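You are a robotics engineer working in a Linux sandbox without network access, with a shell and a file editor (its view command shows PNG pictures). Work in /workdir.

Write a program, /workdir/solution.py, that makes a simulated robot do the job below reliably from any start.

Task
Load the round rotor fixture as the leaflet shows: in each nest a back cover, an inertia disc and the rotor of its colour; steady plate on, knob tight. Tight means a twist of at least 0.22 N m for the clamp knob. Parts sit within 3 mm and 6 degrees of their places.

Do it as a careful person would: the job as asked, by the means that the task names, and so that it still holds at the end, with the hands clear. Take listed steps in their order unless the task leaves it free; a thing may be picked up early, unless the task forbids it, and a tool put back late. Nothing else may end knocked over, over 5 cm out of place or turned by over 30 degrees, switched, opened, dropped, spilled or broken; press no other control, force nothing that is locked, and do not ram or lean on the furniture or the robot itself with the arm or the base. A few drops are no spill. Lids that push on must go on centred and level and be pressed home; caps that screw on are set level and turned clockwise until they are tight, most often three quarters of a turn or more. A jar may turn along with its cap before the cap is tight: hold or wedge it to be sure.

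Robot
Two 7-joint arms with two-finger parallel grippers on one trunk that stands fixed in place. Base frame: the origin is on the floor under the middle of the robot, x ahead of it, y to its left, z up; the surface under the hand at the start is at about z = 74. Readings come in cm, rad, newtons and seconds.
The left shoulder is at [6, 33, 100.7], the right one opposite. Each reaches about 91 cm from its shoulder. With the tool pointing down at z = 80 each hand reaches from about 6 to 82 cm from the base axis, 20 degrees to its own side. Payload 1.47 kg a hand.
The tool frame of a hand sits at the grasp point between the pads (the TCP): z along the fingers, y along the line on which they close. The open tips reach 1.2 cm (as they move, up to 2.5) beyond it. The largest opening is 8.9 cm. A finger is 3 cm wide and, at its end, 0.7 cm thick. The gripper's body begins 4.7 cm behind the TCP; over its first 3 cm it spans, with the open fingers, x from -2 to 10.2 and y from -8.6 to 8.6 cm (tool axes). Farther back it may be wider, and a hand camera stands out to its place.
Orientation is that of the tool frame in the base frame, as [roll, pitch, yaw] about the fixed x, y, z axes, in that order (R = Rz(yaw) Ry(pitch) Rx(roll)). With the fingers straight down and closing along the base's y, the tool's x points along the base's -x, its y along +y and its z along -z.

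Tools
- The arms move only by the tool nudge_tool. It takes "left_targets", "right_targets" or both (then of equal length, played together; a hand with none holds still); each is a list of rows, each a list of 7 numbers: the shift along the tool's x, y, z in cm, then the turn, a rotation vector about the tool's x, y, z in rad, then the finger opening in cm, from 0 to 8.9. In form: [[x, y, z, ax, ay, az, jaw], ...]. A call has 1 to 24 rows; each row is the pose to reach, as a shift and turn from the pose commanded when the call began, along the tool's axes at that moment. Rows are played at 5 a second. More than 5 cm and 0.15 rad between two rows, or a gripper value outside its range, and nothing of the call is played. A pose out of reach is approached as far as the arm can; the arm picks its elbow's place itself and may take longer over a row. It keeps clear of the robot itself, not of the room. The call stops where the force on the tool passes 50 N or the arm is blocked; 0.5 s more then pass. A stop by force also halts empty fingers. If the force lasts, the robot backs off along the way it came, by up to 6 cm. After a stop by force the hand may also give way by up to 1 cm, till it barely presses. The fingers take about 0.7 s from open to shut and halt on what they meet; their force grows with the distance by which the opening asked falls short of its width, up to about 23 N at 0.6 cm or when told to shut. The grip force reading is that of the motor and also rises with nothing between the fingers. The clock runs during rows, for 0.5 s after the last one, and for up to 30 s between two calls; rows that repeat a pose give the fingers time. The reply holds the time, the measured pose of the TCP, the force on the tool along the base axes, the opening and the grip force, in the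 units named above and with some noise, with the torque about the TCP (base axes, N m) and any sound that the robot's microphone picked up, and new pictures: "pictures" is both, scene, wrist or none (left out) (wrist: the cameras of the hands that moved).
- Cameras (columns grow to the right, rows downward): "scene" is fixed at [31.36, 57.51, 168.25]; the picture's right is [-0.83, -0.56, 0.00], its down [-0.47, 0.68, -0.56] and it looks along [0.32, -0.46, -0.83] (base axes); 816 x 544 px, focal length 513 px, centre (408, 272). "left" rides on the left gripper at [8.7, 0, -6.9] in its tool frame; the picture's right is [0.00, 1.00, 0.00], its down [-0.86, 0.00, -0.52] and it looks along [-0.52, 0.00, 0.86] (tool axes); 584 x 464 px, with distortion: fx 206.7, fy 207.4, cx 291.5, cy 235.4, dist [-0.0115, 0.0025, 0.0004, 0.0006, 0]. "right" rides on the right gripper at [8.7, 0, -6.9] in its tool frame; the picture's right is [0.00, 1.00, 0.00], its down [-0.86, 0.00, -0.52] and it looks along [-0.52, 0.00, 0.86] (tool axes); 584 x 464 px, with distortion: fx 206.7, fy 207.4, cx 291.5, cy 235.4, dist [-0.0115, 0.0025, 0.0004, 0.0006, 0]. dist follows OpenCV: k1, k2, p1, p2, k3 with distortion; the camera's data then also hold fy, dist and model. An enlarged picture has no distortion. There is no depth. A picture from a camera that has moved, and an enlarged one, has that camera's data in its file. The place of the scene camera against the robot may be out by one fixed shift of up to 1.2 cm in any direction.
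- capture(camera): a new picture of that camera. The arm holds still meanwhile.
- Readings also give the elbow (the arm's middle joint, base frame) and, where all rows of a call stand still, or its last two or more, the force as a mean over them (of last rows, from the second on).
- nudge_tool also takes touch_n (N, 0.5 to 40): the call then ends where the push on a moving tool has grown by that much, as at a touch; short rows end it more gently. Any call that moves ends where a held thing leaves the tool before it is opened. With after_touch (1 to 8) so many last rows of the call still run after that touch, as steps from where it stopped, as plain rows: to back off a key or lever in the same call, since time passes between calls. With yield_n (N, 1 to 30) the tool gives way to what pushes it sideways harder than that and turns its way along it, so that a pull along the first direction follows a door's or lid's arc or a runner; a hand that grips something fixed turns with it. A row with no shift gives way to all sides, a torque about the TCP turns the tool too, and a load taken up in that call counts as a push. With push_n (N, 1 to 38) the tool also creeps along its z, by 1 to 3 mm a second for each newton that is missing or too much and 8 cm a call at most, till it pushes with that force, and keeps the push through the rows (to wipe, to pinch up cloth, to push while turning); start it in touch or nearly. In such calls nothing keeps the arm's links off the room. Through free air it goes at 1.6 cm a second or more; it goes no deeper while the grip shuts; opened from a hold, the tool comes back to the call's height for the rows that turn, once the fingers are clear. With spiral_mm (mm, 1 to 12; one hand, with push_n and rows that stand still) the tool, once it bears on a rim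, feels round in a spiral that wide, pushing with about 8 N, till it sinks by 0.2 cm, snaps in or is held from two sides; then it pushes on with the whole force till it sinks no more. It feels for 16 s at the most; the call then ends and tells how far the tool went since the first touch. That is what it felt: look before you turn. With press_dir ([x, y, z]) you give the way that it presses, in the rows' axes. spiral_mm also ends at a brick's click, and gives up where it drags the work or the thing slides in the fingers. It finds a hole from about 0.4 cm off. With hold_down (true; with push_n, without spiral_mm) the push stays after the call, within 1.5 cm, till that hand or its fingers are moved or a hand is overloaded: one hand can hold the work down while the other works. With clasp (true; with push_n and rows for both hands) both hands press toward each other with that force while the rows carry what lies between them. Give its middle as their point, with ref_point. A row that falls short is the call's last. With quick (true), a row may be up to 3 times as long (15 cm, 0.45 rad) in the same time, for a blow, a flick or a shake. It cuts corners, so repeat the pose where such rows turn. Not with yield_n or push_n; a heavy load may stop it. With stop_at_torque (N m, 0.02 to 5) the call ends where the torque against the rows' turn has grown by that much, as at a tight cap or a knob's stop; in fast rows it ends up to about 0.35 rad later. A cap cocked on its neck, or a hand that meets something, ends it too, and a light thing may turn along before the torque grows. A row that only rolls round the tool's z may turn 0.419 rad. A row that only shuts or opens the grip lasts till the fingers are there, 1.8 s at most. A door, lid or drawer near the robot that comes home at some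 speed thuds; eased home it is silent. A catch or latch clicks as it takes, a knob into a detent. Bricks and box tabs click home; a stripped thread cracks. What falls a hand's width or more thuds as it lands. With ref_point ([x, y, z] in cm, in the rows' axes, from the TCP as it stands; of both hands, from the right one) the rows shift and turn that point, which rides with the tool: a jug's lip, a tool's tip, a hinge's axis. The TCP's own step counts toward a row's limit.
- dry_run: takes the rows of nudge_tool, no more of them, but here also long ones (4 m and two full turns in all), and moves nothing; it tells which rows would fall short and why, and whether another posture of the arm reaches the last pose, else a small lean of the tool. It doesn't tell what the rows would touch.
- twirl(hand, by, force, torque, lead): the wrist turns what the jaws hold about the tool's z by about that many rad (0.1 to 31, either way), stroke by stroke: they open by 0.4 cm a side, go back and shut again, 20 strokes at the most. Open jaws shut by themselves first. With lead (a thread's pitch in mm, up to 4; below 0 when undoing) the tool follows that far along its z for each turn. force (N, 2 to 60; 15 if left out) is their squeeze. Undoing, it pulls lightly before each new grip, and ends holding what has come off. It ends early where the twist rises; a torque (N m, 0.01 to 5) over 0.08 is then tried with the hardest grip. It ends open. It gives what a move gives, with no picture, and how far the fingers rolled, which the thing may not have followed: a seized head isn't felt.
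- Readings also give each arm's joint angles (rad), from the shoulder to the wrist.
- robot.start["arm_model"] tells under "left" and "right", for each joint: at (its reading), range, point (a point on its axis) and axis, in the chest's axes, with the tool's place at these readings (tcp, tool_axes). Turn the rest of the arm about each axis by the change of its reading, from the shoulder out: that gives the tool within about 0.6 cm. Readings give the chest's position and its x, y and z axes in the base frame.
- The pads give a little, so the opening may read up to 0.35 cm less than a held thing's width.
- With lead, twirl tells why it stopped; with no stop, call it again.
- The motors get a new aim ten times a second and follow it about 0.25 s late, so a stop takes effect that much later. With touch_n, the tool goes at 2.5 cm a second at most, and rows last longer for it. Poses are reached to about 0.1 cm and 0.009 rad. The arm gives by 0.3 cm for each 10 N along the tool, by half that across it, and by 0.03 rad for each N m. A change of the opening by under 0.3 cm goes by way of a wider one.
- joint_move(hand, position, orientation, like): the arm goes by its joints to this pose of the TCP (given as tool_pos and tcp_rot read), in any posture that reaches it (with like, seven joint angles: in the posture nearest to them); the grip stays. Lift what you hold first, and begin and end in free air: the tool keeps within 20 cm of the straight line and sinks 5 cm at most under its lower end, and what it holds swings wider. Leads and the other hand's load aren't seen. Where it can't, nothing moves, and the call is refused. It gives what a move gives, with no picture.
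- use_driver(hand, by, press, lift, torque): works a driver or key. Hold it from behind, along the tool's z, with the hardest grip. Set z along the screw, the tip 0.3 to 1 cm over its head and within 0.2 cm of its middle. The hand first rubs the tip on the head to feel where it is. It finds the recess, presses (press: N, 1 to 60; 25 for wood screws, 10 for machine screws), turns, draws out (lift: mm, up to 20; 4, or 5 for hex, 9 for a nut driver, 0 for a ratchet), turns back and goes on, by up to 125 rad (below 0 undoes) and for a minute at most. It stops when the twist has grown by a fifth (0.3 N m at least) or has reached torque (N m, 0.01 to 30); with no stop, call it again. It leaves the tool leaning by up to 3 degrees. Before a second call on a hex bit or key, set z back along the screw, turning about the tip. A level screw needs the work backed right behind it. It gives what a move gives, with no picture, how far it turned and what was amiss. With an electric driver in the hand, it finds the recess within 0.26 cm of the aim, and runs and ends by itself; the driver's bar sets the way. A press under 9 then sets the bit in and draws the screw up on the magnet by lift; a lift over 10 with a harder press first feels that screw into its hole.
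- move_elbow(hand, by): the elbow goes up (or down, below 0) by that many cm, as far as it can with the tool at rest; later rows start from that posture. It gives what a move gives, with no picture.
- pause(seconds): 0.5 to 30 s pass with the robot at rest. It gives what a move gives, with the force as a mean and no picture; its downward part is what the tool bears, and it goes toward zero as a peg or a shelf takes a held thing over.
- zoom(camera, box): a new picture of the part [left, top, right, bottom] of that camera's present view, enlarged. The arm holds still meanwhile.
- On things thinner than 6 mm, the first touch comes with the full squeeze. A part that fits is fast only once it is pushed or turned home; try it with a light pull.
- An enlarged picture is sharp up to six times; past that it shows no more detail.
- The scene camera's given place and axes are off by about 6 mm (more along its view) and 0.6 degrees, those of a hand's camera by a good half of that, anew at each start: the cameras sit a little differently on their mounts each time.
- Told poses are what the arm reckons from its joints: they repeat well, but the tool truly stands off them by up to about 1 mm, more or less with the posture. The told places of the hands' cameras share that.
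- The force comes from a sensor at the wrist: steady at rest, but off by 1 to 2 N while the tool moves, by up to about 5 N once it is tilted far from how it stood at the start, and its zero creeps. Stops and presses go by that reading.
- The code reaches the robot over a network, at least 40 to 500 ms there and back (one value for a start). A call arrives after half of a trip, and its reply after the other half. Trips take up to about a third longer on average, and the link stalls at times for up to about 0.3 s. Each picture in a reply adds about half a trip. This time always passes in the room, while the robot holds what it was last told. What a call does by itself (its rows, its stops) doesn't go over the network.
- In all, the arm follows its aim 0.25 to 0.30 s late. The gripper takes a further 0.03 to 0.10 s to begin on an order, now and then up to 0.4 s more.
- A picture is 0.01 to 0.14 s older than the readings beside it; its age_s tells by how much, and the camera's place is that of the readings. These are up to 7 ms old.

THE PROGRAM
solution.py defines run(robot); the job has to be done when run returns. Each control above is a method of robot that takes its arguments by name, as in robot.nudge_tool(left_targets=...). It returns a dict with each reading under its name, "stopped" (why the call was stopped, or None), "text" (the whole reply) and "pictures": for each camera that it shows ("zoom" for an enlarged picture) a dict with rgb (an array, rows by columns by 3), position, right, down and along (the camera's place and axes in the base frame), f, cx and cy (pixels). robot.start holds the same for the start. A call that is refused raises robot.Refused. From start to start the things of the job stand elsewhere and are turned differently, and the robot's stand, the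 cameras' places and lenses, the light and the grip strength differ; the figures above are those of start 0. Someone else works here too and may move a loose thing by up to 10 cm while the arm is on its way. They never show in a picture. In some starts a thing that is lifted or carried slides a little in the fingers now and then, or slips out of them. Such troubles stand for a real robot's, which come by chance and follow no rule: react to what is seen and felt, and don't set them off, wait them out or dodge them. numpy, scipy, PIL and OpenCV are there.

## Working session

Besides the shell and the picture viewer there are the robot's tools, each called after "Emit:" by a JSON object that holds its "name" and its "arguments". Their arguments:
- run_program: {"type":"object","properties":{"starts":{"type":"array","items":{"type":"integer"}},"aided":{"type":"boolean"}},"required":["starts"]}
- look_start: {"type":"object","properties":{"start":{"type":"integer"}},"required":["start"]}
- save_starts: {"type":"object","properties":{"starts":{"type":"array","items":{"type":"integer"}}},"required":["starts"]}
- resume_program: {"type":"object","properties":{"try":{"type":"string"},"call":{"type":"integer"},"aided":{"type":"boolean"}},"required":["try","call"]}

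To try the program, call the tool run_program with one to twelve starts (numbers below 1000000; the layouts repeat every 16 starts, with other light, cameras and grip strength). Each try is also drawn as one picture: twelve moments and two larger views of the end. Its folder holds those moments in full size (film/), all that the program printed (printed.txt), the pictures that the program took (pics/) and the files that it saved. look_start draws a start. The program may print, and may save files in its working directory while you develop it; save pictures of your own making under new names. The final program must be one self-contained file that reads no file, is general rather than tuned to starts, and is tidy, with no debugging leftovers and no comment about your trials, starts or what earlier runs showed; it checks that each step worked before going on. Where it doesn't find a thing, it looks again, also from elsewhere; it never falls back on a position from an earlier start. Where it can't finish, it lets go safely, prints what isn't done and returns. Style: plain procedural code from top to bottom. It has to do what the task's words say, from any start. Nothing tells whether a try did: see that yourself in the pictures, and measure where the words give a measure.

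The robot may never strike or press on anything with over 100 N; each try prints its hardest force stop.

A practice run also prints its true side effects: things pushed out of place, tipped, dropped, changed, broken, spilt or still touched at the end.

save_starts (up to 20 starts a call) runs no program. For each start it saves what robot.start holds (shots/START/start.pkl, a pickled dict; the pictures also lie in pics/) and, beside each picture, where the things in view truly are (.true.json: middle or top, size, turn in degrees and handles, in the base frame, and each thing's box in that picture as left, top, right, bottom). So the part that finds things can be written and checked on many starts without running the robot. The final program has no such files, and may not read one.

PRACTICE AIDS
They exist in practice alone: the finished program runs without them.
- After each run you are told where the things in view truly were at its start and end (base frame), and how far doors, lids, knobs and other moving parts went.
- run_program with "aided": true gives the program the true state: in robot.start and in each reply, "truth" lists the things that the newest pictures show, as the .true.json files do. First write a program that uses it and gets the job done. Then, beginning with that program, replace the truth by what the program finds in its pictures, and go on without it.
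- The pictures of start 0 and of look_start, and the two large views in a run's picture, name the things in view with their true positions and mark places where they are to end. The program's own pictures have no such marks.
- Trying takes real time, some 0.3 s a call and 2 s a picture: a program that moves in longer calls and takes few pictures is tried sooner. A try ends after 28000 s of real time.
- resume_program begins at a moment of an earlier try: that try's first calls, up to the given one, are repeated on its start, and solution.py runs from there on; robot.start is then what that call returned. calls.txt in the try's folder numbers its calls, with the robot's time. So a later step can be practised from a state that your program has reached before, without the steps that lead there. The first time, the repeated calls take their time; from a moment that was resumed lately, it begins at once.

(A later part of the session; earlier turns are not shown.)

View /tmp/end038.png

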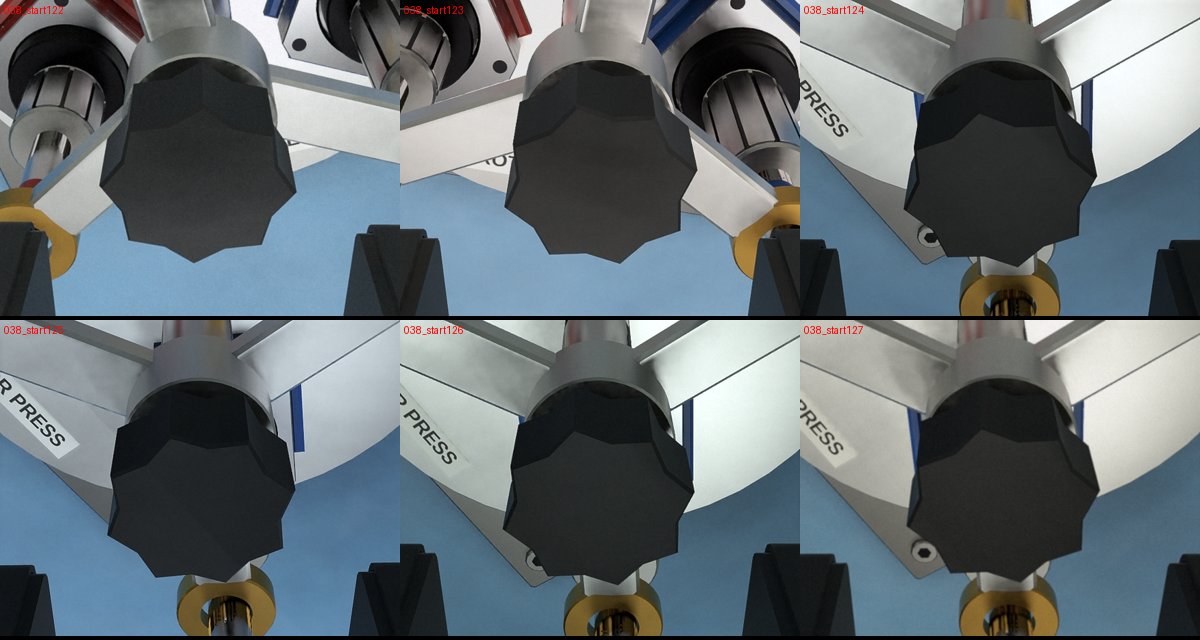

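View /workdir/runs/038_start123/film.png

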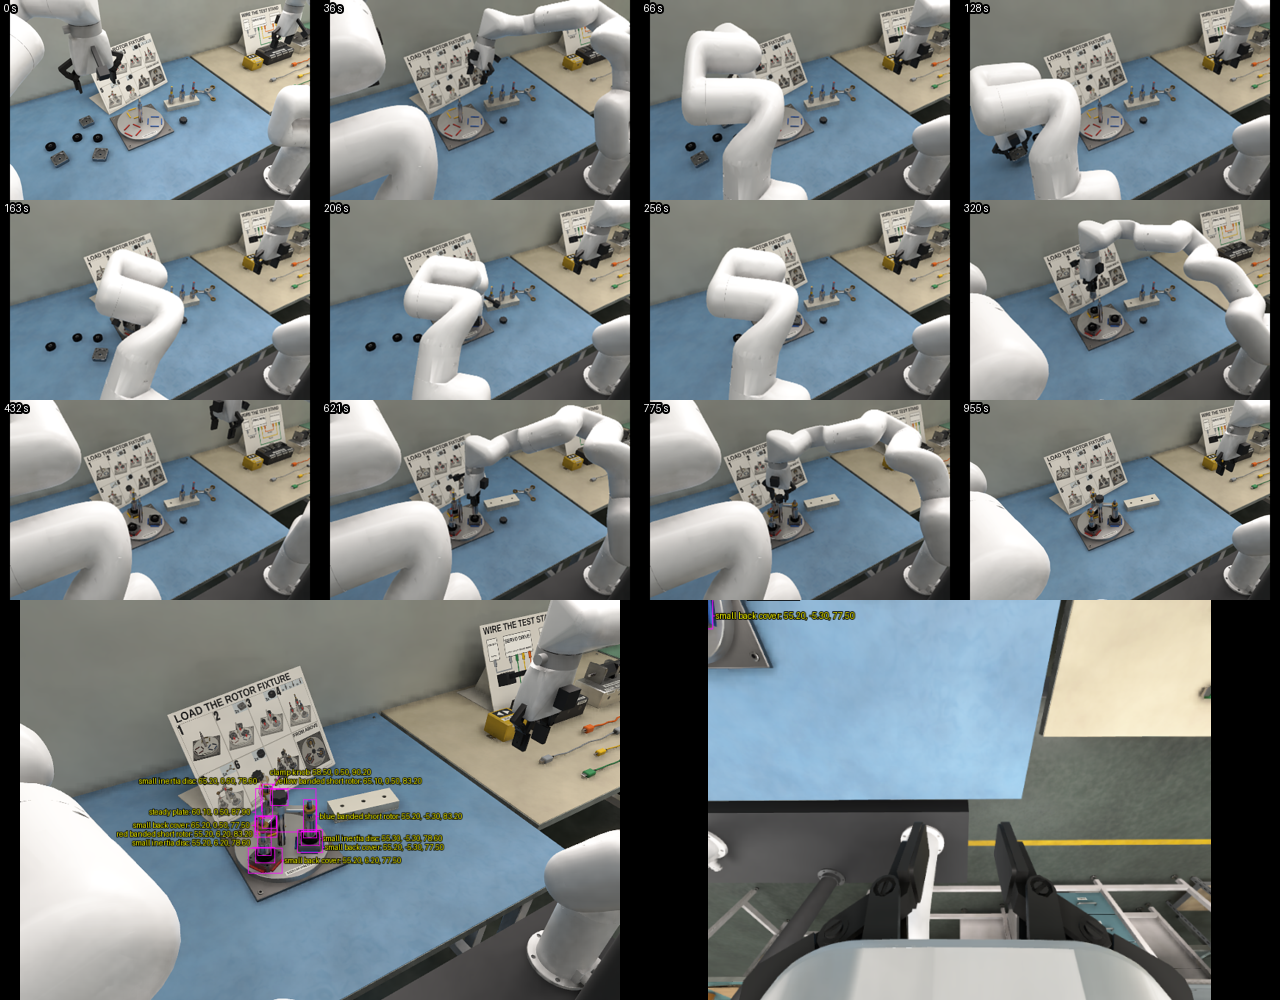

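```bash
cd /workdir && for d in runs/037_start1* runs/038_start1*; do echo -n "$d: "; awk '{print $4}' $d/calls.txt | sort | uniq -c | awk '{printf "%s=%s ",$2,$1}'; echo; done; grep -n "^def " solution.py | awk -F'[ (]' '{printf "%s%s ", $1,$2}'; echo; sed -n '/^def run/,$p' solution.py
```

```text
runs/037_start112: joint_move=4 nudge_tool=179 pause=44 twirl=4 zoom=54 
runs/037_start113: joint_move=7 nudge_tool=181 pause=50 twirl=4 zoom=76 
runs/037_start114: joint_move=8 nudge_tool=218 pause=57 twirl=4 zoom=81 
runs/037_start115: joint_move=4 nudge_tool=184 pause=49 twirl=4 zoom=70 
runs/037_start116: joint_move=4 nudge_tool=187 pause=49 twirl=4 zoom=70 
runs/037_start117: joint_move=4 nudge_tool=177 pause=47 twirl=4 zoom=68 
runs/037_start118: joint_move=8 nudge_tool=183 pause=44 twirl=4 zoom=54 
runs/037_start119: joint_move=10 nudge_tool=198 pause=46 twirl=4 zoom=56 
runs/037_start120: joint_move=8 nudge_tool=170 pause=43 twirl=4 zoom=53 
runs/037_start121: joint_move=4 nudge_tool=192 pause=47 twirl=4 zoom=63 
runs/038_start122: joint_move=6 nudge_tool=176 pause=43 twirl=4 zoom=53 
runs/038_start123: joint_move=4 nudge_tool=217 pause=50 twirl=5 zoom=87 
runs/038_start124: joint_move=4 nudge_tool=173 pause=46 twirl=4 zoom=59 
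runs/038_start125: joint_move=4 nudge_tool=170 pause=43 twirl=4 zoom=53 
runs/038_start126: joint_move=6 nudge_tool=181 pause=44 twirl=4 zoom=54 
runs/038_start127: joint_move=4 nudge_tool=178 pause=45 twirl=4 zoom=55 
52:defrigid 61:definverse 65:defapply 69:defwrap 73:defheading 77:deftoward 81:defapart 88:defline 94:defarc 100:defmoved 104:deffacing 109:defflanks 118:defturned_over 122:deffixture_edges 134:defseen_from_side 138:defcover_edges 157:defdisc_edges 168:defbehind_star 177:defknob_edges 202:defplate_edges 216:defrotor_edges 230:defholder_edges 239:defedges_of 249:defblock 255:defdrum 260:defsolids_of 275:defsolids_at 279:defpoints_at 283:defrests 293:defmiddle_of 297:deftip_depth 302:defgripper_solids 322:defmake_view 340:defproject 345:defpixels_per_cm 349:defsample 355:defexpected_edges 363:defscan 403:defnearest_edges 424:deffit 460:defsolve_mount 485:defcells 489:defwidened 494:defknown_solids 498:defheight_map 508:defclearance 513:defshoulder 517:defbearing 522:defhand_pose 529:defupright 533:defraised 537:defwrist 546:defwrist_bend 555:defspare_reach 566:defarm_points 571:defheadroom 578:defbetween 584:defgrip_depth 590:defroute 631:defnote 638:defmeasured 645:defmove 664:defset_jaws 669:deflift 674:defwrist_flipped 679:deftwisted 684:deftravel 697:defgo 706:defpark 722:deflook 744:defhiding 756:defunobstructed 772:deflookout 777:defviewpoint 785:defwork_area 790:defoverview 794:deflooks_right 809:defguesses_near 814:defrefind 820:deffallen_poses 826:defloosely 838:defrecognise 849:defdetect 854:deffind_fixture 869:defcalibrate 887:defmap_table 908:defloose_things 912:defmissing 916:defforget 920:defremember 927:deftake_stock 943:defis_new 951:defspread 956:defhunt 970:defexamine 978:defconfirm 1003:defsearch 1032:defhome_frame 1039:defalike 1045:deftop_grips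 1055:defside_grips 1082:defwidth 1090:defbest_pose 1107:defmargins 1112:defapproach 1117:defways_to_lay 1130:deffit_to_insert 1137:defways_to_take 1159:defresting_place 1187:defnearest_alike 1194:defholds 1198:deffinger_depth 1204:deflet_go 1212:defdraw_out 1226:defpick 1261:defcheck_load 1282:defload_points 1287:defset_down 1300:defseen_home 1318:defline_up 1344:defpress 1353:deflower 1371:deftwist_withstood 1381:defscrew_on 1398:definspect 1410:defput_home 1435:defurgency 1441:defload_part 1466:defget_ready 1490:defstand_clear 1497:defrun 
def run(robot):
    steps = [(kind, nest, f'{kind} in the {colour} nest')
             for kind in ('cover', 'disc') for nest, colour in enumerate(COLOURS)]
    steps += [(colour, nest, f'{colour} rotor') for nest, colour in enumerate(COLOURS)]
    steps += [('plate', 0, 'steady plate'), ('knob', 0, 'clamp knob')]
    try:
        get_ready(robot)
        while steps:
            load_part(robot, *steps[0][:2])
            steps.pop(0)
    except (RuntimeError, robot.Refused) as trouble:
        print(f'Stopped: {trouble}. Not done: ' + ', '.join(step[2] for step in steps) + '.')
    try:
        stand_clear(robot)
    except (RuntimeError, robot.Refused) as trouble:
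        print(f'The hands are not clear: {trouble}.')
    if not steps:
        print('The fixture is loaded and the knob is tight.')
```

```bash
cd /workdir && cat > /tmp/sheet.py <<'E'
import sys,glob,os,json
from PIL import Image, ImageDraw
d=sys.argv[1]; first=int(sys.argv[3]) if len(sys.argv)>3 else 0
fs=sorted(glob.glob(d+'/pics/*_zoom.png'))[first:]
w,h,W=200,160,10
H=(len(fs)+W-1)//W
M=Image.new('RGB',(w*W,h*H))
for i,f in enumerate(fs):
    im=Image.open(f).convert('RGB'); im.thumbnail((w,h))
    ImageDraw.Draw(im).text((3,3),os.path.basename(f)[:3],fill=(255,0,0))
    M.paste(im,(w*(i%W),h*(i//W)))
M.save(sys.argv[2])
E
python3 /tmp/sheet.py runs/038_start123 /tmp/s123.png 20; python3 /tmp/sheet.py runs/038_start125 /tmp/s125.png 20; python3 /tmp/sheet.py runs/037_start121 /tmp/s121.png 20; sed -n 1194,1465p solution.py
```

```text
def holds(hand):
    return abs(hands[hand]['gap'] - hands[hand]['load']['width']) < 0.45


def finger_depth(kind, frame, pose):
    """How far the fingertips are below a part's highest point."""
    tips = apply(rigid(*pose), [[x, 0, tip_depth(WIDTH[kind])] for x in (-1, 1)])
    return points_at(kind, frame)[:, 2].max() - tips[:, 2].min()


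def let_go(robot, hand):
    """Open the fingers a little and draw the hand up, clear of the part."""
    state = hands[hand]
    load, state['load'] = state['load'], None
    set_jaws(robot, hand, max(load['width'], state['gap']) + 1.2)
    lift(robot, hand, finger_depth(load['kind'], rigid(*state['aim']) @ load['frame'], state['aim']) + 2.5)


def draw_out(robot, hand):
    """Pull a rotor by its stub, which gives too little hold to carry it, a little way out of a gap."""
    state = hands[hand]
    load = state['load']
    heights, body = margins()[0], np.concatenate(gripper_solids(STUB_WIDTH + 1.2))
    step = np.r_[-0.5 * load['origin'][:2, 2], 0.05, 0, 0, 0]
    goal = state['aim']
    for _ in range(6):
        if clearance(heights, arm_points(hand, goal + step, body)) > -0.15:
            goal = goal + step
    move(robot, hand, [goal], 0.3, touch_n=8)
    remember(load['kind'], rigid(*measured(hand)) @ load['frame'])


def pick(robot, hand, thing, pose, grip):
    """Take a part up. False if it is not where it was seen, does not come along or was only drawn out."""
    kind = thing['kind']
    state = hands[hand]
    above = finger_depth(kind, thing['frame'], pose) + 2.5
    set_jaws(robot, hand, width(kind, grip) + 1.6)
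    if not travel(robot, hand, raised(pose, headroom(hand, pose, above + 1))):
        room['bad poses'].append(pose)
        return False
    match = examine(robot, hand, kind, thing['frame'], thing)
    forget(thing)
    if not match:
        return False
    frame = nearest_alike(kind, match['frame'], rigid(*pose) @ grip)
    planned, pose = pose, hand_pose(hand, frame @ inverse(grip))
    if np.linalg.norm((pose - planned) * [1, 1, 1, 5, 5, 1]) > 0.8:
        remember(kind, frame, match['quality'])
        return False
    if move(robot, hand, [raised(pose, above - 1.5)]) and move(robot, hand, [pose], 0.5, touch_n=6):
        tool = rigid(*measured(hand))
        held = inverse(tool) @ frame
        held[1, 3] = 0
        state['load'] = {'kind': kind, 'frame': held, 'width': width(kind, grip), 'origin': tool @ held}
        set_jaws(robot, hand, 0)
        if holds(hand) and state['load']['width'] == STUB_WIDTH:
            draw_out(robot, hand)
        elif holds(hand) and lift(robot, hand, 4.5 if kind in COLOURS else 3, 1) and holds(hand):
            return True
        let_go(robot, hand)
    else:
        lift(robot, hand, above)
    room['bad poses'].append(pose)
    return False


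def check_load(view, hand):
    """See how the part sits in the fingers now, where it may have slid or swung. False if it is not seen."""
    load = hands[hand]['load']
    kind = load['kind']
    pads = rigid(z=tip_depth(WIDTH[kind]) - 0.5)
    slides = np.arange(0, grip_depth(load), 0.35)
    best, score = None, 0
    for swing in (0, 0.1, -0.1, 0.22, -0.22, 0.4, -0.4):
        for slide in slides:
            frame = pads @ rigid(pitch=swing) @ inverse(pads) @ load['frame'] @ rigid(z=-slide)
            match = fit(view, kind, view['tool'] @ frame, HELD, 0.3)
            if match['quality'] - 0.3 * abs(swing) > score:
                best, score = match, match['quality'] - 0.3 * abs(swing)
        if score > 0.7:
            break
    if score < 0.5:
        return False
    load['frame'] = inverse(view['tool']) @ nearest_alike(kind, best['frame'], view['tool'] @ load['frame'])
    return True


def load_points(hand):
    state = hands[hand]
    return points_at(state['load']['kind'], rigid(*state['aim']) @ state['load']['frame'])


def set_down(robot, hand, nest=None):
    """Put the held part down on a free spot, or straight down if no way leads there, and let it go."""
    state = hands[hand]
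    load = state['load']
    kind = load['kind']
    pose = hand_pose(hand, resting_place(hand, nest) @ inverse(load['frame']))
    if not travel(robot, hand, raised(pose, approach(kind) + 1.5)):
        pose = np.r_[state['aim'][:2], pose[2], state['aim'][3:]]
    if holds(hand) and lower(robot, hand, pose, 1.2):
        remember(kind, rigid(*measured(hand)) @ load['frame'])
    let_go(robot, hand)


def seen_home(view, hand, kind, nest):
    """Where the held part is to go, judged by what it goes on as the same view shows it."""
    state = hands[hand]
    fixture = state['fixture']
    carried = solids_at(kind, view['tool'] @ state['load']['frame'])
    home = home_frame(fixture, kind, nest)
    base = next((t for t in things if t['home'] and t['kind'] == ('cover' if kind == 'disc' else 'disc')
                 and apart(t['frame'][:, 3], home[:, 3]) < 1), None)
    if base:
        match = fit(unobstructed(view, points_at(base['kind'], base['frame']), base, carried),
                    base['kind'], base['frame'], FLAT, 0.25)
        home[:2, 3] = (match if match['quality'] > 0.25 else base)['frame'][:2, 3]
        return home
    match = fit(unobstructed(view, apply(fixture, drum(10, 0, 0.4)), None, carried), 'fixture', fixture,
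                (0.05, 0.05, 0.02, 1e-3, 1e-3, 0.003), 0.2)
    return home_frame(match['frame'], kind, nest) if match['quality'] > 0.2 else home


def line_up(robot, hand, nest):
    """Bring the held part over its place. Gives the hand's pose with the part home, or None."""
    state = hands[hand]
    load = state['load']
    kind = load['kind']
    heights = margins()
    home = home_frame(state['fixture'], kind, nest)
    _, pose, home = best_pose(hand, kind, alike(kind, home), load['frame'], heights, approach(kind))
    if pose is None or not travel(robot, hand, raised(pose, approach(kind))):
        return None
    for _ in range(3):
        around = drum(4.2, 0, 0) + home[:3, 3]
        view = look(robot, hand, np.r_[load_points(hand), around], 0.6)
        if not (holds(hand) and check_load(view, hand)):
            return None
        goal = seen_home(view, hand, kind, nest)
        goal = min(alike(kind, goal), key=lambda f: abs(heading(inverse(f) @ home)))
        before = pose
        _, pose, _ = best_pose(hand, kind, [goal], load['frame'], heights, approach(kind) - 0.5)
        if pose is None or not move(robot, hand, [raised(pose, approach(kind))], 1):
            return None
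        if np.linalg.norm((pose - before)[:3]) < 0.4 and np.linalg.norm((pose - before)[3:]) < 0.04:
            return pose
    return None


def press(robot, hand, force, spiral=None):
    state = hands[hand]
    options = {'spiral_mm': spiral} if spiral else {}
    down = (rigid(*state['aim'])[:3, :3].T @ -UP).tolist()
    note(robot.nudge_tool(**{hand + '_targets': [[0, 0, 0, 0, 0, 0, state['jaw']]] * 3},
                          push_n=force, press_dir=down, **options))
    state['aim'] = measured(hand)


def lower(robot, hand, pose, short):
    """Lower the held part to a pose, feeling for the hole if it stops more than `short` above it."""
    kind = hands[hand]['load']['kind']
    for attempt in range(3):
        if attempt:
            press(robot, hand, 8, 3)
            pose = np.r_[hands[hand]['aim'][:2], pose[2:]]
        else:
            move(robot, hand, [raised(pose, approach(kind) - 0.8)], 0.5, touch_n=6)
        if holds(hand) and measured(hand)[2] > pose[2] + (short if attempt else 0):
            move(robot, hand, [raised(pose, -1)], 0.15, touch_n=6)
        if not holds(hand):
            return False
        if measured(hand)[2] < pose[2] + short:
            return True
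    return False


def twist_withstood(robot, hand):
    """Turn the knob on in short steps with the hardest grip. Gives the twist that it then withstands at rest."""
    set_jaws(robot, hand, 0)
    twists = [0]
    while len(twists) < 16 and min(twists[-2:]) < 1.4 * TIGHT:
        move(robot, hand, [hands[hand]['aim'] - [0, 0, 0, 0, 0, 0.04]], turn=0.02)
        twists.append(readings[hand + '_wrist_torque'][2])
    return np.median(twists[-3:])


def screw_on(robot, hand, home):
    """Turn the knob, which stands on the stud, till it is tight, and let it go. False if it fell off."""
    state = hands[hand]
    on_axis = apply(home, (GRIP_HEIGHT['knob'] + 0.4 + tip_depth(WIDTH['knob'])) * UP)
    for _ in range(12):
        stopped = note(robot.twirl(hand=hand, by=10, force=15, torque=1.2 * TIGHT, lead=1.25)) or ''
        state['aim'], state['jaw'] = measured(hand), state['gap']
        tight = 'torque' in stopped and twist_withstood(robot, hand) > TIGHT
        if tight or 'nothing' in stopped:
            let_go(robot, hand)
            return tight
        set_jaws(robot, hand, WIDTH['knob'] + 1.6)
        move(robot, hand, [upright(*on_axis, state['aim'][5])], 0.3)
    let_go(robot, hand)
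    raise RuntimeError('the knob does not go tight')


def inspect(robot, hand, kind, home):
    """Look at a part that was let go in its place. True if it sits as it should; it is then listed."""
    points = points_at(kind, home)
    view = unobstructed(look(robot, hand, points, 1), points)
    guesses = [home] + guesses_near(view, kind, home, 0.4)
    match = max((fit(view, kind, guess, FLAT, 0.3) for guess in guesses), key=lambda m: m['quality'])
    seated = match['quality'] > 0.42 and apart(match['frame'][:, 3], home[:, 3]) < (0.45 if kind in COLOURS else 0.22)
    if seated:
        remember(kind, match['frame'], home=True)
    return seated


def put_home(robot, hand, nest):
    """Fit the held part into its place. True once it is seen to sit there."""
    state = hands[hand]
    kind = state['load']['kind']
    for _ in range(3):
        pose = line_up(robot, hand, nest)
        if pose is None:
            break
        home = rigid(*pose) @ state['load']['frame']
        if lower(robot, hand, pose, 1.1 if kind == 'knob' else 0.22):
            if kind != 'knob':
                let_go(robot, hand)
                return inspect(robot, hand, kind, home)
            tight = screw_on(robot, hand, home)
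            if tight and not inspect(robot, hand, kind, home):
                raise RuntimeError('the knob is tight but is not seen in its place')
            return tight
        lift(robot, hand, pose[2] + approach(kind) - state['aim'][2], 1)
    if holds(hand):
        set_down(robot, hand)
    else:
        let_go(robot, hand)
    return False


def urgency(thing):
    """Parts that lie on the fixture or on others go first, doubtful sightings last."""
    middle = middle_of(thing['kind'], thing['frame'])
    return 100 * (apart(middle, room['fixture'][:, 3]) < 12) + 3 * middle[2] + 10 * min(thing['quality'], 0.75)


def load_part(robot, kind, nest):
    hand = 'left' if kind in ('cover', 'disc') else 'right'
    dead_ends = 0
    for _ in range(20):
        if missing(kind):
            search(robot, kind, hand)
        ways = [(cost - urgency(thing), *way, thing) for thing in loose_things(kind)
                for cost, *way in ways_to_take(thing, nest, margins(thing))]
        if not ways:
            dead_ends += 1
            if dead_ends > 2:
                raise RuntimeError('no hand can take a part up' if loose_things(kind) else 'a part was not found')
            forget(*loose_things(kind))
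            continue
        _, hand, pose, grip, direct, thing = min(ways, key=lambda way: way[0])
        if pick(robot, hand, thing, pose, grip):
            if not direct:
                set_down(robot, hand, nest)
            elif put_home(robot, hand, nest):
                return
    raise RuntimeError('a part would not go in')


# The job
```

View /tmp/s125.png

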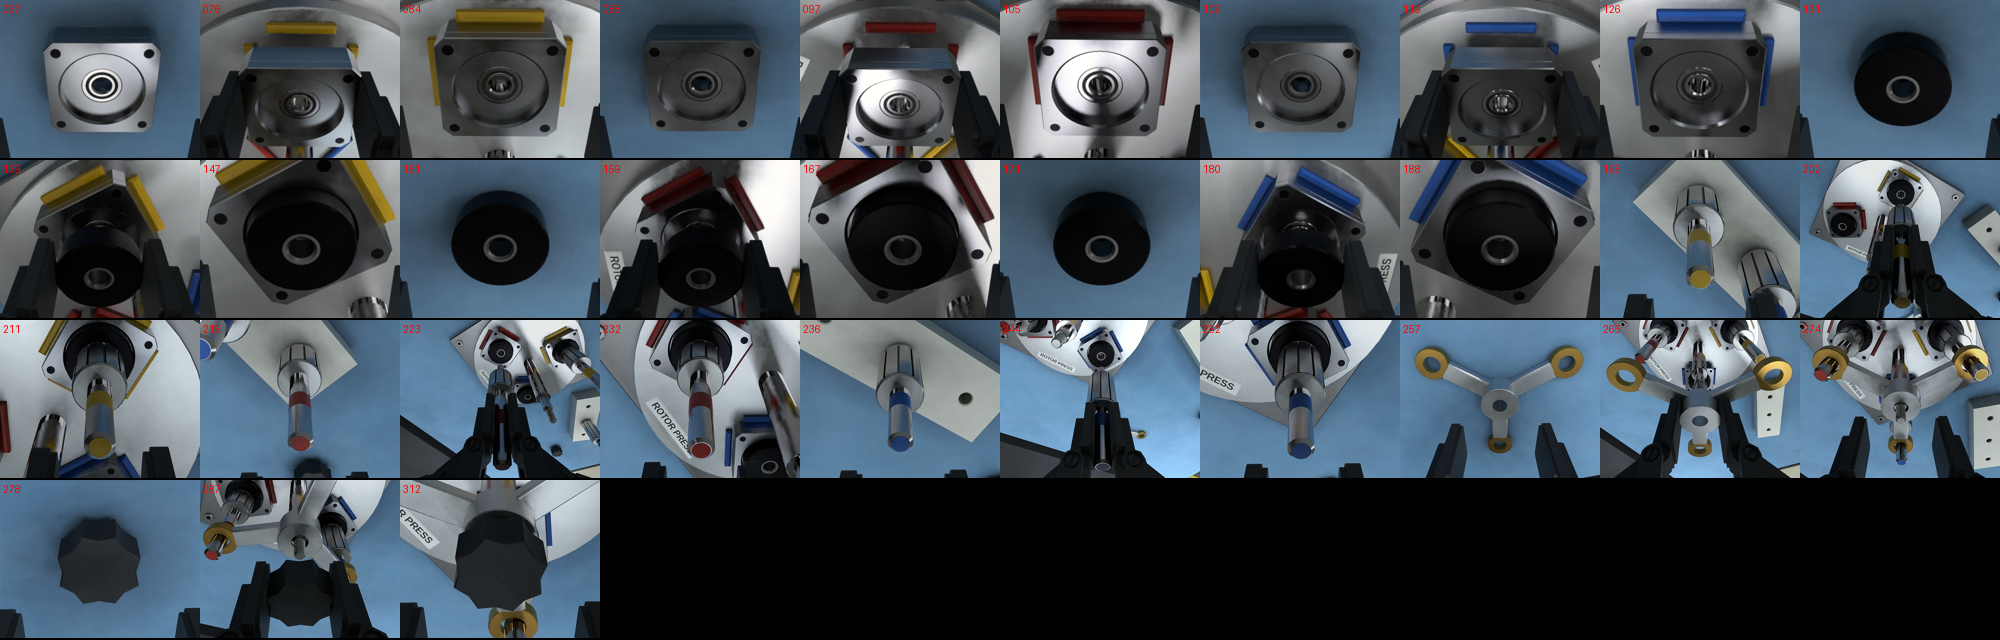

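View /tmp/s123.png

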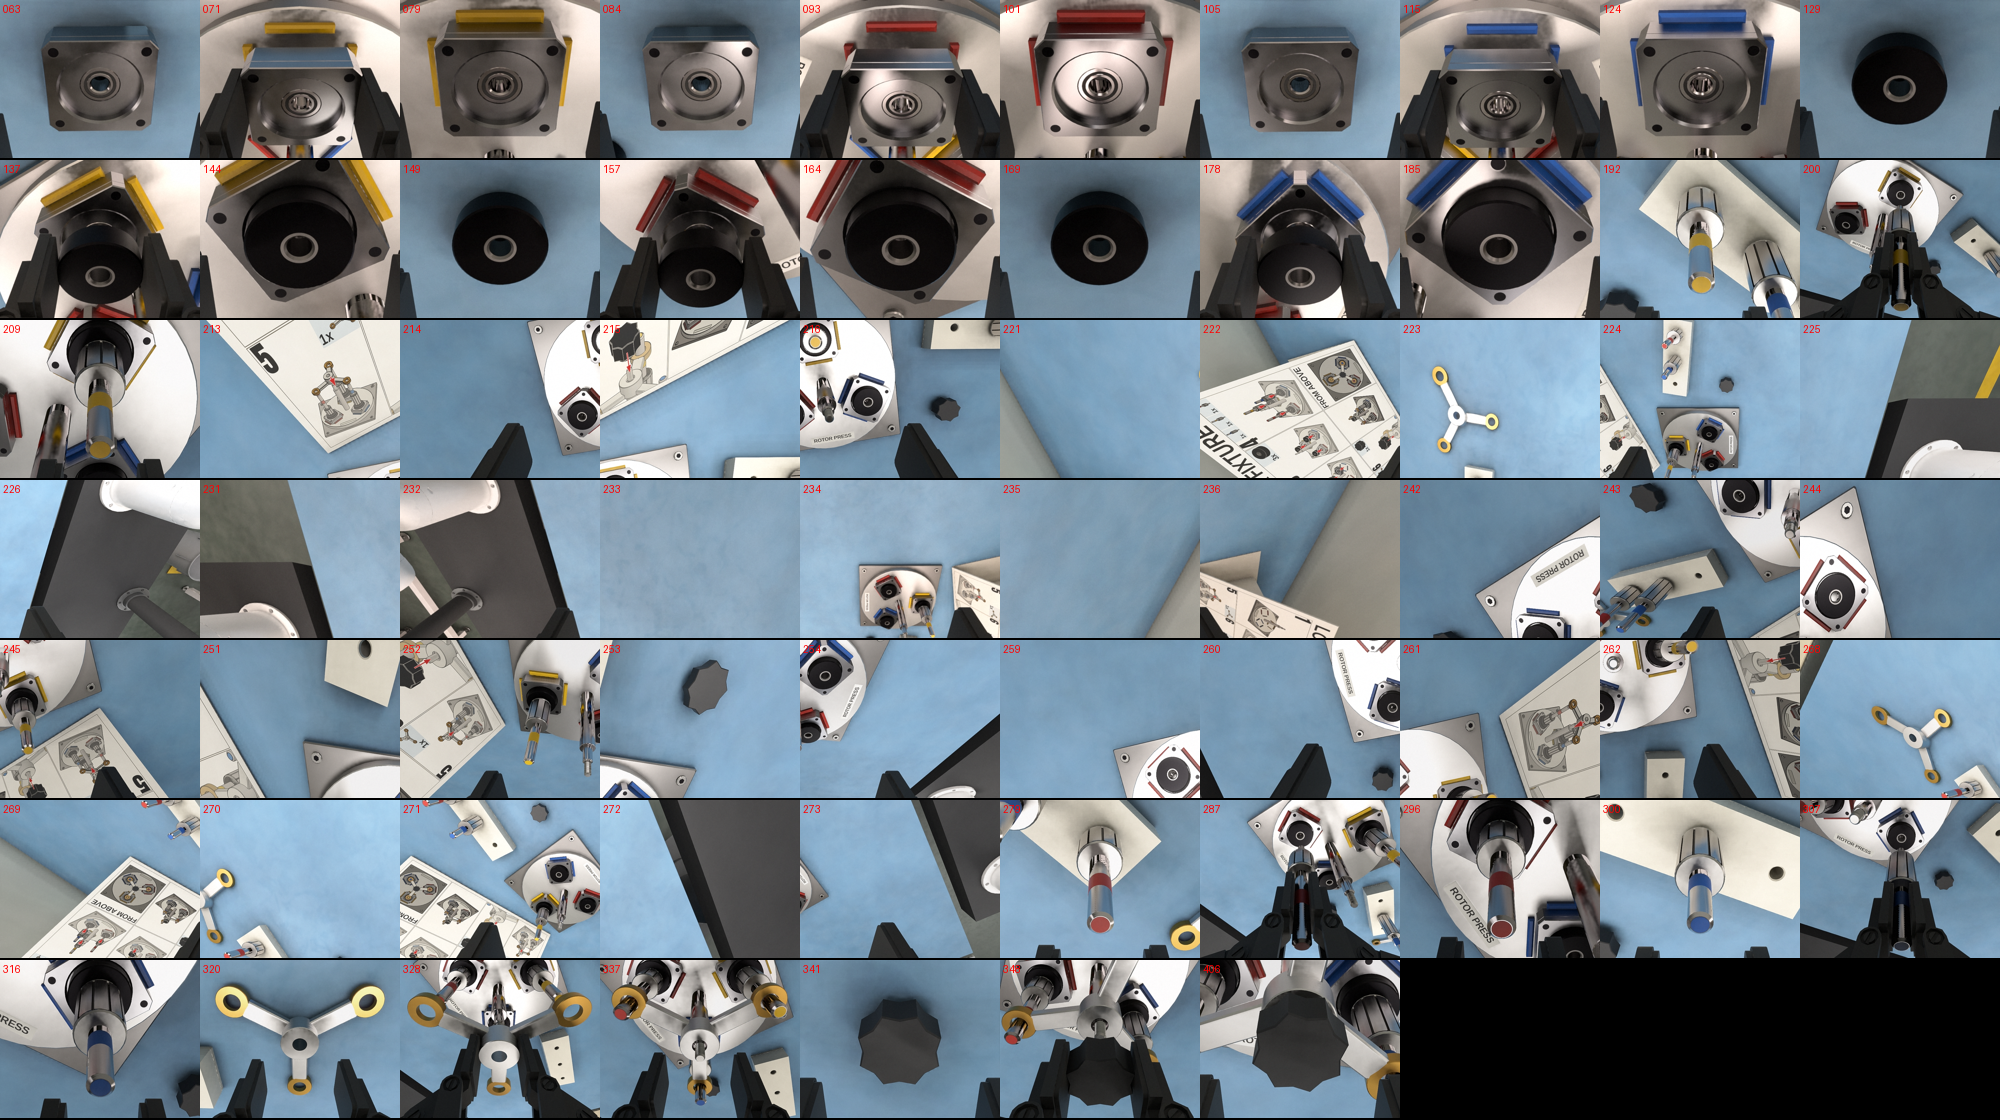

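```bash
cd /workdir && cat > /tmp/sheet2.py <<'E'
import sys,glob,os,json
from PIL import Image, ImageDraw
w,h,W=100,80,20
rows=[]
for d in sys.argv[2:]:
    fs=sorted(glob.glob(d+'/pics/*_zoom.png'))[20:]
    H=(len(fs)+W-1)//W
    M=Image.new('RGB',(w*W,h*H+14))
    ImageDraw.Draw(M).text((3,1),d,fill=(255,255,0))
    for i,f in enumerate(fs):
        im=Image.open(f).convert('RGB'); im.thumbnail((w,h))
        ImageDraw.Draw(im).text((2,1),os.path.basename(f)[:3],fill=(255,0,0))
        M.paste(im,(w*(i%W),14+h*(i//W)))
    rows.append(M)
T=Image.new('RGB',(w*W,sum(r.height for r in rows))); y=0
for r in rows: T.paste(r,(0,y)); y+=r.height
T.save(sys.argv[1])
E
python3 /tmp/sheet2.py /tmp/a.png runs/037_start113 runs/037_start114 runs/037_start115 runs/037_start116 runs/037_start117
python3 /tmp/sheet2.py /tmp/b.png runs/037_start112 runs/037_start118 runs/037_start119 runs/037_start121 runs/038_start124 runs/038_start126 runs/038_start127; sed -n 720,1031p solution.py; ls dev
```

```text
def look(robot, hand, points, margin=0, zoom=None):
    """A view of some points from the hand's camera, as large as fits into one picture or at a given zoom."""
    note(robot.pause(seconds=0.5))
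    state = hands[hand]
    tool = rigid(*measured(hand))
    lens = state['lens']
    plain = {'camera': tool @ state['mount'], 'focal': lens['f'], 'centre': np.array([lens['cx'], lens['cy']])}
    size = np.array(lens['rgb'].shape[1::-1])
    places = project(plain, points)
    border = margin * pixels_per_cm(plain, points.mean(0))
    low, high = (places.min(0) - border).clip(0, size - 20), (places.max(0) + border).clip(20, size)
    tile = size / (zoom or min(6, (size / (high - low)).min()))
    count = np.ceil((high - low) / tile - 1e-6).astype(int)
    pictures = []
    for index in np.ndindex(*count):
        middle = ((low + high) / 2 + 0.97 * tile * (np.array(index) - (count - 1) / 2)).clip(tile / 2, size - tile / 2)
        box = np.r_[middle - tile / 2, middle + tile / 2].round().astype(int).tolist()
        pictures.append(robot.zoom(camera=hand, box=box)['pictures']['zoom'])
    view = make_view(pictures, tool, state['mount'])
    return hiding(view, [apply(tool, solid) for solid in gripper_solids(state['gap'])[:-1]])


def hiding(view, solids, level=0, within=np.inf):
    """The view without what lies behind some solids, as far as they are above a level and within a distance."""
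    hidden = view['hidden'].copy()
    for solid in solids:
        away = solid - view['camera'][:3, 3]
        in_front = (away @ view['camera'][:3, 2] > 1) & (np.linalg.norm(away, axis=1) < within)
        points = solid[in_front & (solid[:, 2] > level)]
        if len(points) > 2:
            cv2.fillConvexPoly(hidden, cv2.convexHull(project(view, points).round().astype(np.int32)), 1)
    return dict(view, hidden=hidden)


def unobstructed(view, points, without=None, more=()):
    """The view without what the post, known things and further solids hide of some points."""
    solids = solids_at('fixture', room['fixture'])[-2:] + known_solids(without) + list(more)
    return hiding(view, solids, points[:, 2].max() + 0.2, np.linalg.norm(points - view['camera'][:3, 3], axis=1).max())


# Taking stock

FLAT = (1, 1, 0.02, 1e-3, 1e-3, 0.3)
LOOSE = (1, 1, 1, 0.3, 0.3, 0.3)
HELD = (0.5, 0.5, 0.5, 0.006, 0.006, 0.1)
SHARED_REACH = ((42, -22), (76, 22))
LOOKOUTS = ((49, 32, 118, PI / 2), (42, 14, 116, 2.2), (52, 12, 114, -PI / 2), (55, 20, 105, 0.5))
ROUND_VIEWS = ((2, -0.3), (0.7, 0.3), (-0.8, 0.3), (-2.2, 0))


def lookout(hand, index):
    x, y, z, yaw = LOOKOUTS[index]
    return upright(x, y * SIDE[hand], z, yaw * SIDE[hand], 0.5 if abs(yaw) < 1 else 0)


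def viewpoint(hand, point, height, roll, tilt):
    """A pose in reach from which the hand's camera looks down at a point."""
    yaw = bearing(hand, point) + roll * SIDE[hand]
    pose = upright(*(point + (0.3 * height - 4.3 - (height + 4) * tilt) * toward(yaw) + height * UP), yaw, tilt)
    nearer = between(pose, np.r_[lookout(hand, 1)[:2], pose[2:]], 1, 1)
    return next((p for p in [pose, *nearer] if spare_reach(hand, p) > 2), nearer[-1])


def work_area(hand):
    near, far = sorted((-16 * SIDE[hand], 64 * SIDE[hand]))
    return np.array([[22, near], [86, far]])


def overview(robot, hand, area):
    return look(robot, hand, block(*area.T.ravel(), room['table'], room['table']), zoom=3)


def looks_right(view, match):
    """False for a rotor whose band has another colour, and for a knob whose supposed top is not plain."""
    kind, frame = match['kind'], match['frame']
    eye = apply(inverse(frame), view['camera'][:3, 3])
    if kind == 'knob' and eye[2] > 0.3 * np.linalg.norm(eye):
        rings = np.stack([arc(2.4 * UP, radius, EITHER, 12)[:, :3] for radius in (0.2, 0.75, 1.3)])
        inner, middle, outer = np.log(sample(view['image'], project(view, apply(frame, rings))) @ BRIGHT + 12)
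        return np.median(abs(middle - (inner + outer) / 2)) < 0.2
    if kind in COLOURS:
        band = np.stack([arc(z * UP, 0.6, EITHER, 5, facing(eye, 1)[0], 0.5)[:, :3] for z in (8.8, 9.1, 9.4)])
        red, green, blue = np.median(sample(view['image'], project(view, apply(frame, band))), axis=(0, 1))
        return kind == ('blue' if blue > red else 'yellow' if green - blue > red - green else 'red')
    return True


def guesses_near(view, kind, frame, within):
    middle = middle_of(kind, frame)[:2]
    return scan(view, kind, rigid(*-middle) @ frame, middle - within, middle + within, 0.2 if within < 1.5 else 0.4, 1)


def refind(view, kind, frame, within, slack=FLAT):
    """The best match of a thing near a frame, lying as it does there; None if there is no good one."""
    matches = [fit(view, kind, guess, slack, 0.3) for guess in guesses_near(view, kind, frame, within)]
    return next((m for m in matches if m['quality'] > 0.55 and looks_right(view, m)), None)


def fallen_poses(kind):
    """The poses in which a part that fell is looked for."""
    poses = rests(kind) + [rigid(yaw=PI) @ rest for rest in rests(kind) if abs(rest[2, 2]) < 0.5 and kind != 'disc']
    return poses + [rigid(z=0.4)] * (kind in COLOURS)


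def loosely(view, kind, guess):
    """The match of a part that may lean or lie on something else; None if there is no good one."""
    match = fit(view, kind, guess, FLAT, 0.4)
    if match['quality'] < 0.7:
        middle = rigid(*middle_of(kind, guess))
        leans = [rigid()] + [rigid(0, 0, 0, *0.4 * toward(k * PI / 3)) for k in range(6)]
        loose = max((fit(view, kind, middle @ lean @ inverse(middle) @ guess, LOOSE, 0.5) for lean in leans),
                    key=lambda m: m['quality'])
        match = loose if loose['quality'] > match['quality'] + 0.1 else match
    return match if match['quality'] > 0.5 and looks_right(view, match) else None


def recognise(view, kind, frame, within):
    """The best match of a part near a frame, whether it lies as it does there or in another way."""
    base = rigid(*middle_of(kind, frame)[:2], points_at(kind, frame)[:, 2].min())
    matches = []
    for start in [frame] + [base @ rest for rest in fallen_poses(kind)]:
        matches += filter(None, [loosely(view, kind, guess) for guess in guesses_near(view, kind, start, within)])
        if kind != 'knob' and any(m['quality'] > 0.85 for m in matches):
            break
    return max(matches, key=lambda m: m['support'] + 4 * (m is matches[0]), default=None)


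def detect(view, kind, rest, area):
    matches = [refind(view, kind, guess, 0.7) for guess in scan(view, kind, rest, *area, 0.5, 7)]
    return sorted(filter(None, matches), key=lambda m: -m['quality'])


def find_fixture(robot):
    for index in range(len(LOOKOUTS)):
        for hand in hands:
            if not move(robot, hand, [lookout(hand, index)]):
                continue
            view = overview(robot, hand, work_area(hand))
            hands[hand]['overview'] = view
            found = detect(view, 'fixture', rigid(z=room['table'] + PLATTER_HEIGHT), SHARED_REACH)
            move(robot, hand, [lookout(hand, 0)])
            if found:
                room['fixture'] = found[0]['frame']
                return
    raise RuntimeError('the fixture was not found')


def calibrate(robot, hand):
    """Learn how the hand's camera really sits, and where the fixture is, from views all round it."""
    state = hands[hand]
    centre = room['fixture'][:3, 3]
    views = [state['overview']]
    for roll, tilt in ROUND_VIEWS:
        if travel(robot, hand, viewpoint(hand, centre, 21, roll, tilt)):
            views.append(look(robot, hand, drum(10.5, 0, 0) + centre))
    sightings = [(view, refind(view, 'fixture', room['fixture'], 2, (1, 1, 1, 0.03, 0.03, 0.1))) for view in views]
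    sightings = [(view, match) for view, match in sightings if match]
    if len(sightings) < 4:
        raise RuntimeError(f'the {hand} camera does not see the nests')
    state['mount'], state['fixture'], error = solve_mount(sightings, state['mount'], room['fixture'])
    if error > 1:
        raise RuntimeError(f'the views of the {hand} camera do not agree')
    state['overview']['camera'] = state['overview']['tool'] @ state['mount']


def map_table(views):
    """Note where the table top is, and how high the leaflet that leans back behind the fixture may be."""
    grid = np.stack(np.meshgrid(*map(np.arange, MAP_SHAPE), indexing='ij'), axis=-1) * CELL + MAP_CORNER
    ground = np.dstack([grid, np.full(MAP_SHAPE, room['table'])])
    table, seen = np.zeros((2,) + MAP_SHAPE, bool)
    for view in views:
        places = project(view, ground)
        in_sight = sample(view['hidden'], places, 1) == 0
        blueness = np.log(sample(view['image'], places) + 12) @ -WARM
        usual = np.median(blueness[in_sight & (abs(grid[..., 0] - 50) < 20) & (abs(grid[..., 1]) < 50)])
        table |= in_sight & (abs(blueness - usual) < 0.17)
        seen |= in_sight
    table |= (abs(apply(inverse(room['fixture']), ground)[..., :2]) < 12).all(axis=-1)
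    table = cv2.medianBlur(table.astype(np.uint8), 5)
    disc = cv2.getStructuringElement(cv2.MORPH_ELLIPSE, (45, 45))
    room['top'] = cv2.morphologyEx(table, cv2.MORPH_CLOSE, disc) > 0
    covered = (widened((~room['top']).astype(np.uint8), 2.5) > table) & (grid[..., 0] > room['fixture'][0, 3])
    depth = np.cumsum(covered & seen, axis=0) * CELL * covered
    room['backdrop'] = (room['table'] + np.minimum(1.4 * depth, 27)).astype(np.float32)


def loose_things(kind):
    return [t for t in things if t['kind'] == kind and not t['home']]


def missing(kind):
    return sum(t['kind'] == kind for t in things) < COUNT[kind]


def forget(*gone):
    things[:] = [t for t in things if all(t is not g for g in gone)]


def remember(kind, frame, quality=1, home=False):
    """Put a sighting into the list of things, in place of an earlier one of the same thing."""
    middle = middle_of(kind, frame)
    forget(*[t for t in loose_things(kind) if apart(middle_of(kind, t['frame']), middle) < 1.5])
    things.append({'kind': kind, 'frame': frame, 'quality': quality, 'home': home})


def take_stock(view, area):
    """List what stands upright on the table, and in the holder."""
    view = hiding(view, solids_at('fixture', room['fixture']))
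    found = [match for kind in ('holder', *PARTS)
             for match in detect(view, kind, rigid(z=room['table'] + (0.6 if kind in COLOURS else 0)), area)]
    taken = []
    for match in sorted(found, key=lambda m: -m['quality']):
        kind, place = match['kind'], match['frame'][:3, 3]
        rivals = [m for m in taken if 'holder' not in (kind, m['kind']) and apart(m['frame'][:, 3], place) < 3]
        if (match['quality'] > (0.6 if kind == 'holder' else 0.66) and room['top'][tuple(cells(place))]
                and not rivals and sum(m['kind'] == kind for m in taken) < COUNT.get(kind, 1)):
            taken.append(match)
            remember(kind, match['frame'], match['quality'])
    forget(*sorted(loose_things('holder'), key=lambda t: t['quality'])[:-1])


def is_new(view, match):
    """False for a match that is only another sight of a listed part, or that lies under the table."""
    middle = middle_of(match['kind'], match['frame'])
    twins = [middle_of(t['kind'], t['frame']) for t in things if t['kind'] == match['kind']]
    gaps = [apart(project(view, middle), project(view, twin)) / pixels_per_cm(view, middle) for twin in twins]
    return min(gaps, default=9) > 0.8 and middle[2] > room['table'] - 0.5


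def spread(a, b):
    """How far apart the middles of two matches are."""
    return np.linalg.norm(middle_of(a['kind'], a['frame']) - middle_of(b['kind'], b['frame']))


def hunt(view, kind, area):
    """What may be a fallen part, on the table or on the fixture and in any pose; the likeliest first."""
    centre = room['fixture'][:3, 3]
    on_fixture = centre[:2] + [[-12], [12]]
    levels = [(room['table'], area), (centre[2], on_fixture), (centre[2] + HEIGHT['cover'], on_fixture)]
    levels += [(centre[2] + POST_SHOULDER + 2, on_fixture)] * (kind in ('plate', 'knob'))
    found = []
    for (level, box), rest in product(levels, fallen_poses(kind)):
        for rough in scan(view, kind, rigid(z=level) @ rest, *box, 0.5, 7):
            found += [loosely(view, kind, guess) for guess in guesses_near(view, kind, rough, 0.7)]
    found = sorted((m for m in found if m and is_new(view, m)), key=lambda m: -m['support'])
    return [m for k, m in enumerate(found) if all(spread(m, better) > 1.5 for better in found[:k])]


def examine(robot, hand, kind, frame, without=None):
    """Look from close by at a part that should lie in a frame. Gives its match, or None."""
    points = points_at(kind, frame)
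    view = unobstructed(look(robot, hand, points, 1.4), points, without)
    match = recognise(view, kind, frame, 1.2)
    return match if match and (without or is_new(view, match)) else None


def confirm(robot, hand, kind, frame):
    """Go and see whether a part really lies in a frame, and list it if two views from close by agree."""
    heights = widened(height_map(), 1.5)
    body = np.concatenate(gripper_solids(8.9))
    middle = middle_of(kind, frame)
    top = (points_at(kind, frame)[:, 2].max() - middle[2]) / 2
    sightings, misses = [], 0
    for roll in (0.4, -1.2, 1.9, -2.3):
        poses = [viewpoint(hand, middle, top + height, roll, 0.2) for height in (10, 14, 19, 24)]
        pose = next((p for p in poses if clearance(heights, arm_points(hand, p, body)) > 1.5), None)
        if pose is None or not travel(robot, hand, pose):
            continue
        match = examine(robot, hand, kind, frame)
        if match and match['quality'] > 0.6:
            if any(spread(match, earlier) < 0.7 for earlier in sightings):
                match = max(sightings + [match], key=lambda m: m['support'])
                remember(kind, match['frame'], match['quality'])
                return
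            sightings.append(match)
        else:
            misses += 1
        if misses > 1 + len(sightings):
            return


def search(robot, kind, first):
    """Look below a hand, then at the table and the fixture from many sides, till no part of a kind is missing."""
    other = 'right' if first == 'left' else 'left'
    below, centre = np.r_[hands[first]['aim'][:2], room['fixture'][2, 3]], room['fixture'][:3, 3]
    near = [(first, viewpoint(first, point, 22, *way), point[:2] + [[-16], [16]])
            for point, way in zip((below, below, centre, centre), ROUND_VIEWS[1::2] + ROUND_VIEWS[::2])]
    wide = [(hand, lookout(hand, index), work_area(hand)) for index in range(len(LOOKOUTS)) for hand in (first, other)]
    leads = []
    for hand, pose, area in near[:1] + wide[:2] + near[1:] + wide[2:]:
        set_jaws(robot, hand, 8.9)
        if not travel(robot, hand, pose):
            continue
        view = overview(robot, hand, area)
        take_stock(view, area)
        fresh = hunt(view, kind, area) if missing(kind) else []
        leads += fresh
        for match in fresh[:4]:
            if missing(kind) and sum(lead['support'] for lead in leads if spread(lead, match) < 1.2) > 45:
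                leads = [lead for lead in leads if spread(lead, match) >= 1.2]
                confirm(robot, hand, kind, match['frame'])
        if not missing(kind):
            return


# Planning a grip

REGRIP = 20


build.sh
collect.py
drops.py
ed.py
events.py
exp_drop.py
exp_reach.py
fallback_019.py
final_a.py
lay.py
lib0.py
lib1.py
lv.py
meas0.py
meas1.py
meas2.py
meas3.py
meas4.py
meas5.py
ortho.py
resume.py
sheet.py
src_019
src_022
src_025
src_036
t_cal.py
t_common.py
t_cover.py
t_cover2.py
t_hunt.py
t_hunt2.py
t_plan.py
t_reg.py
t_shape.py
t_shape2.py
t_shape3.py
t_step.py
t_survey.py
vis0.py
```

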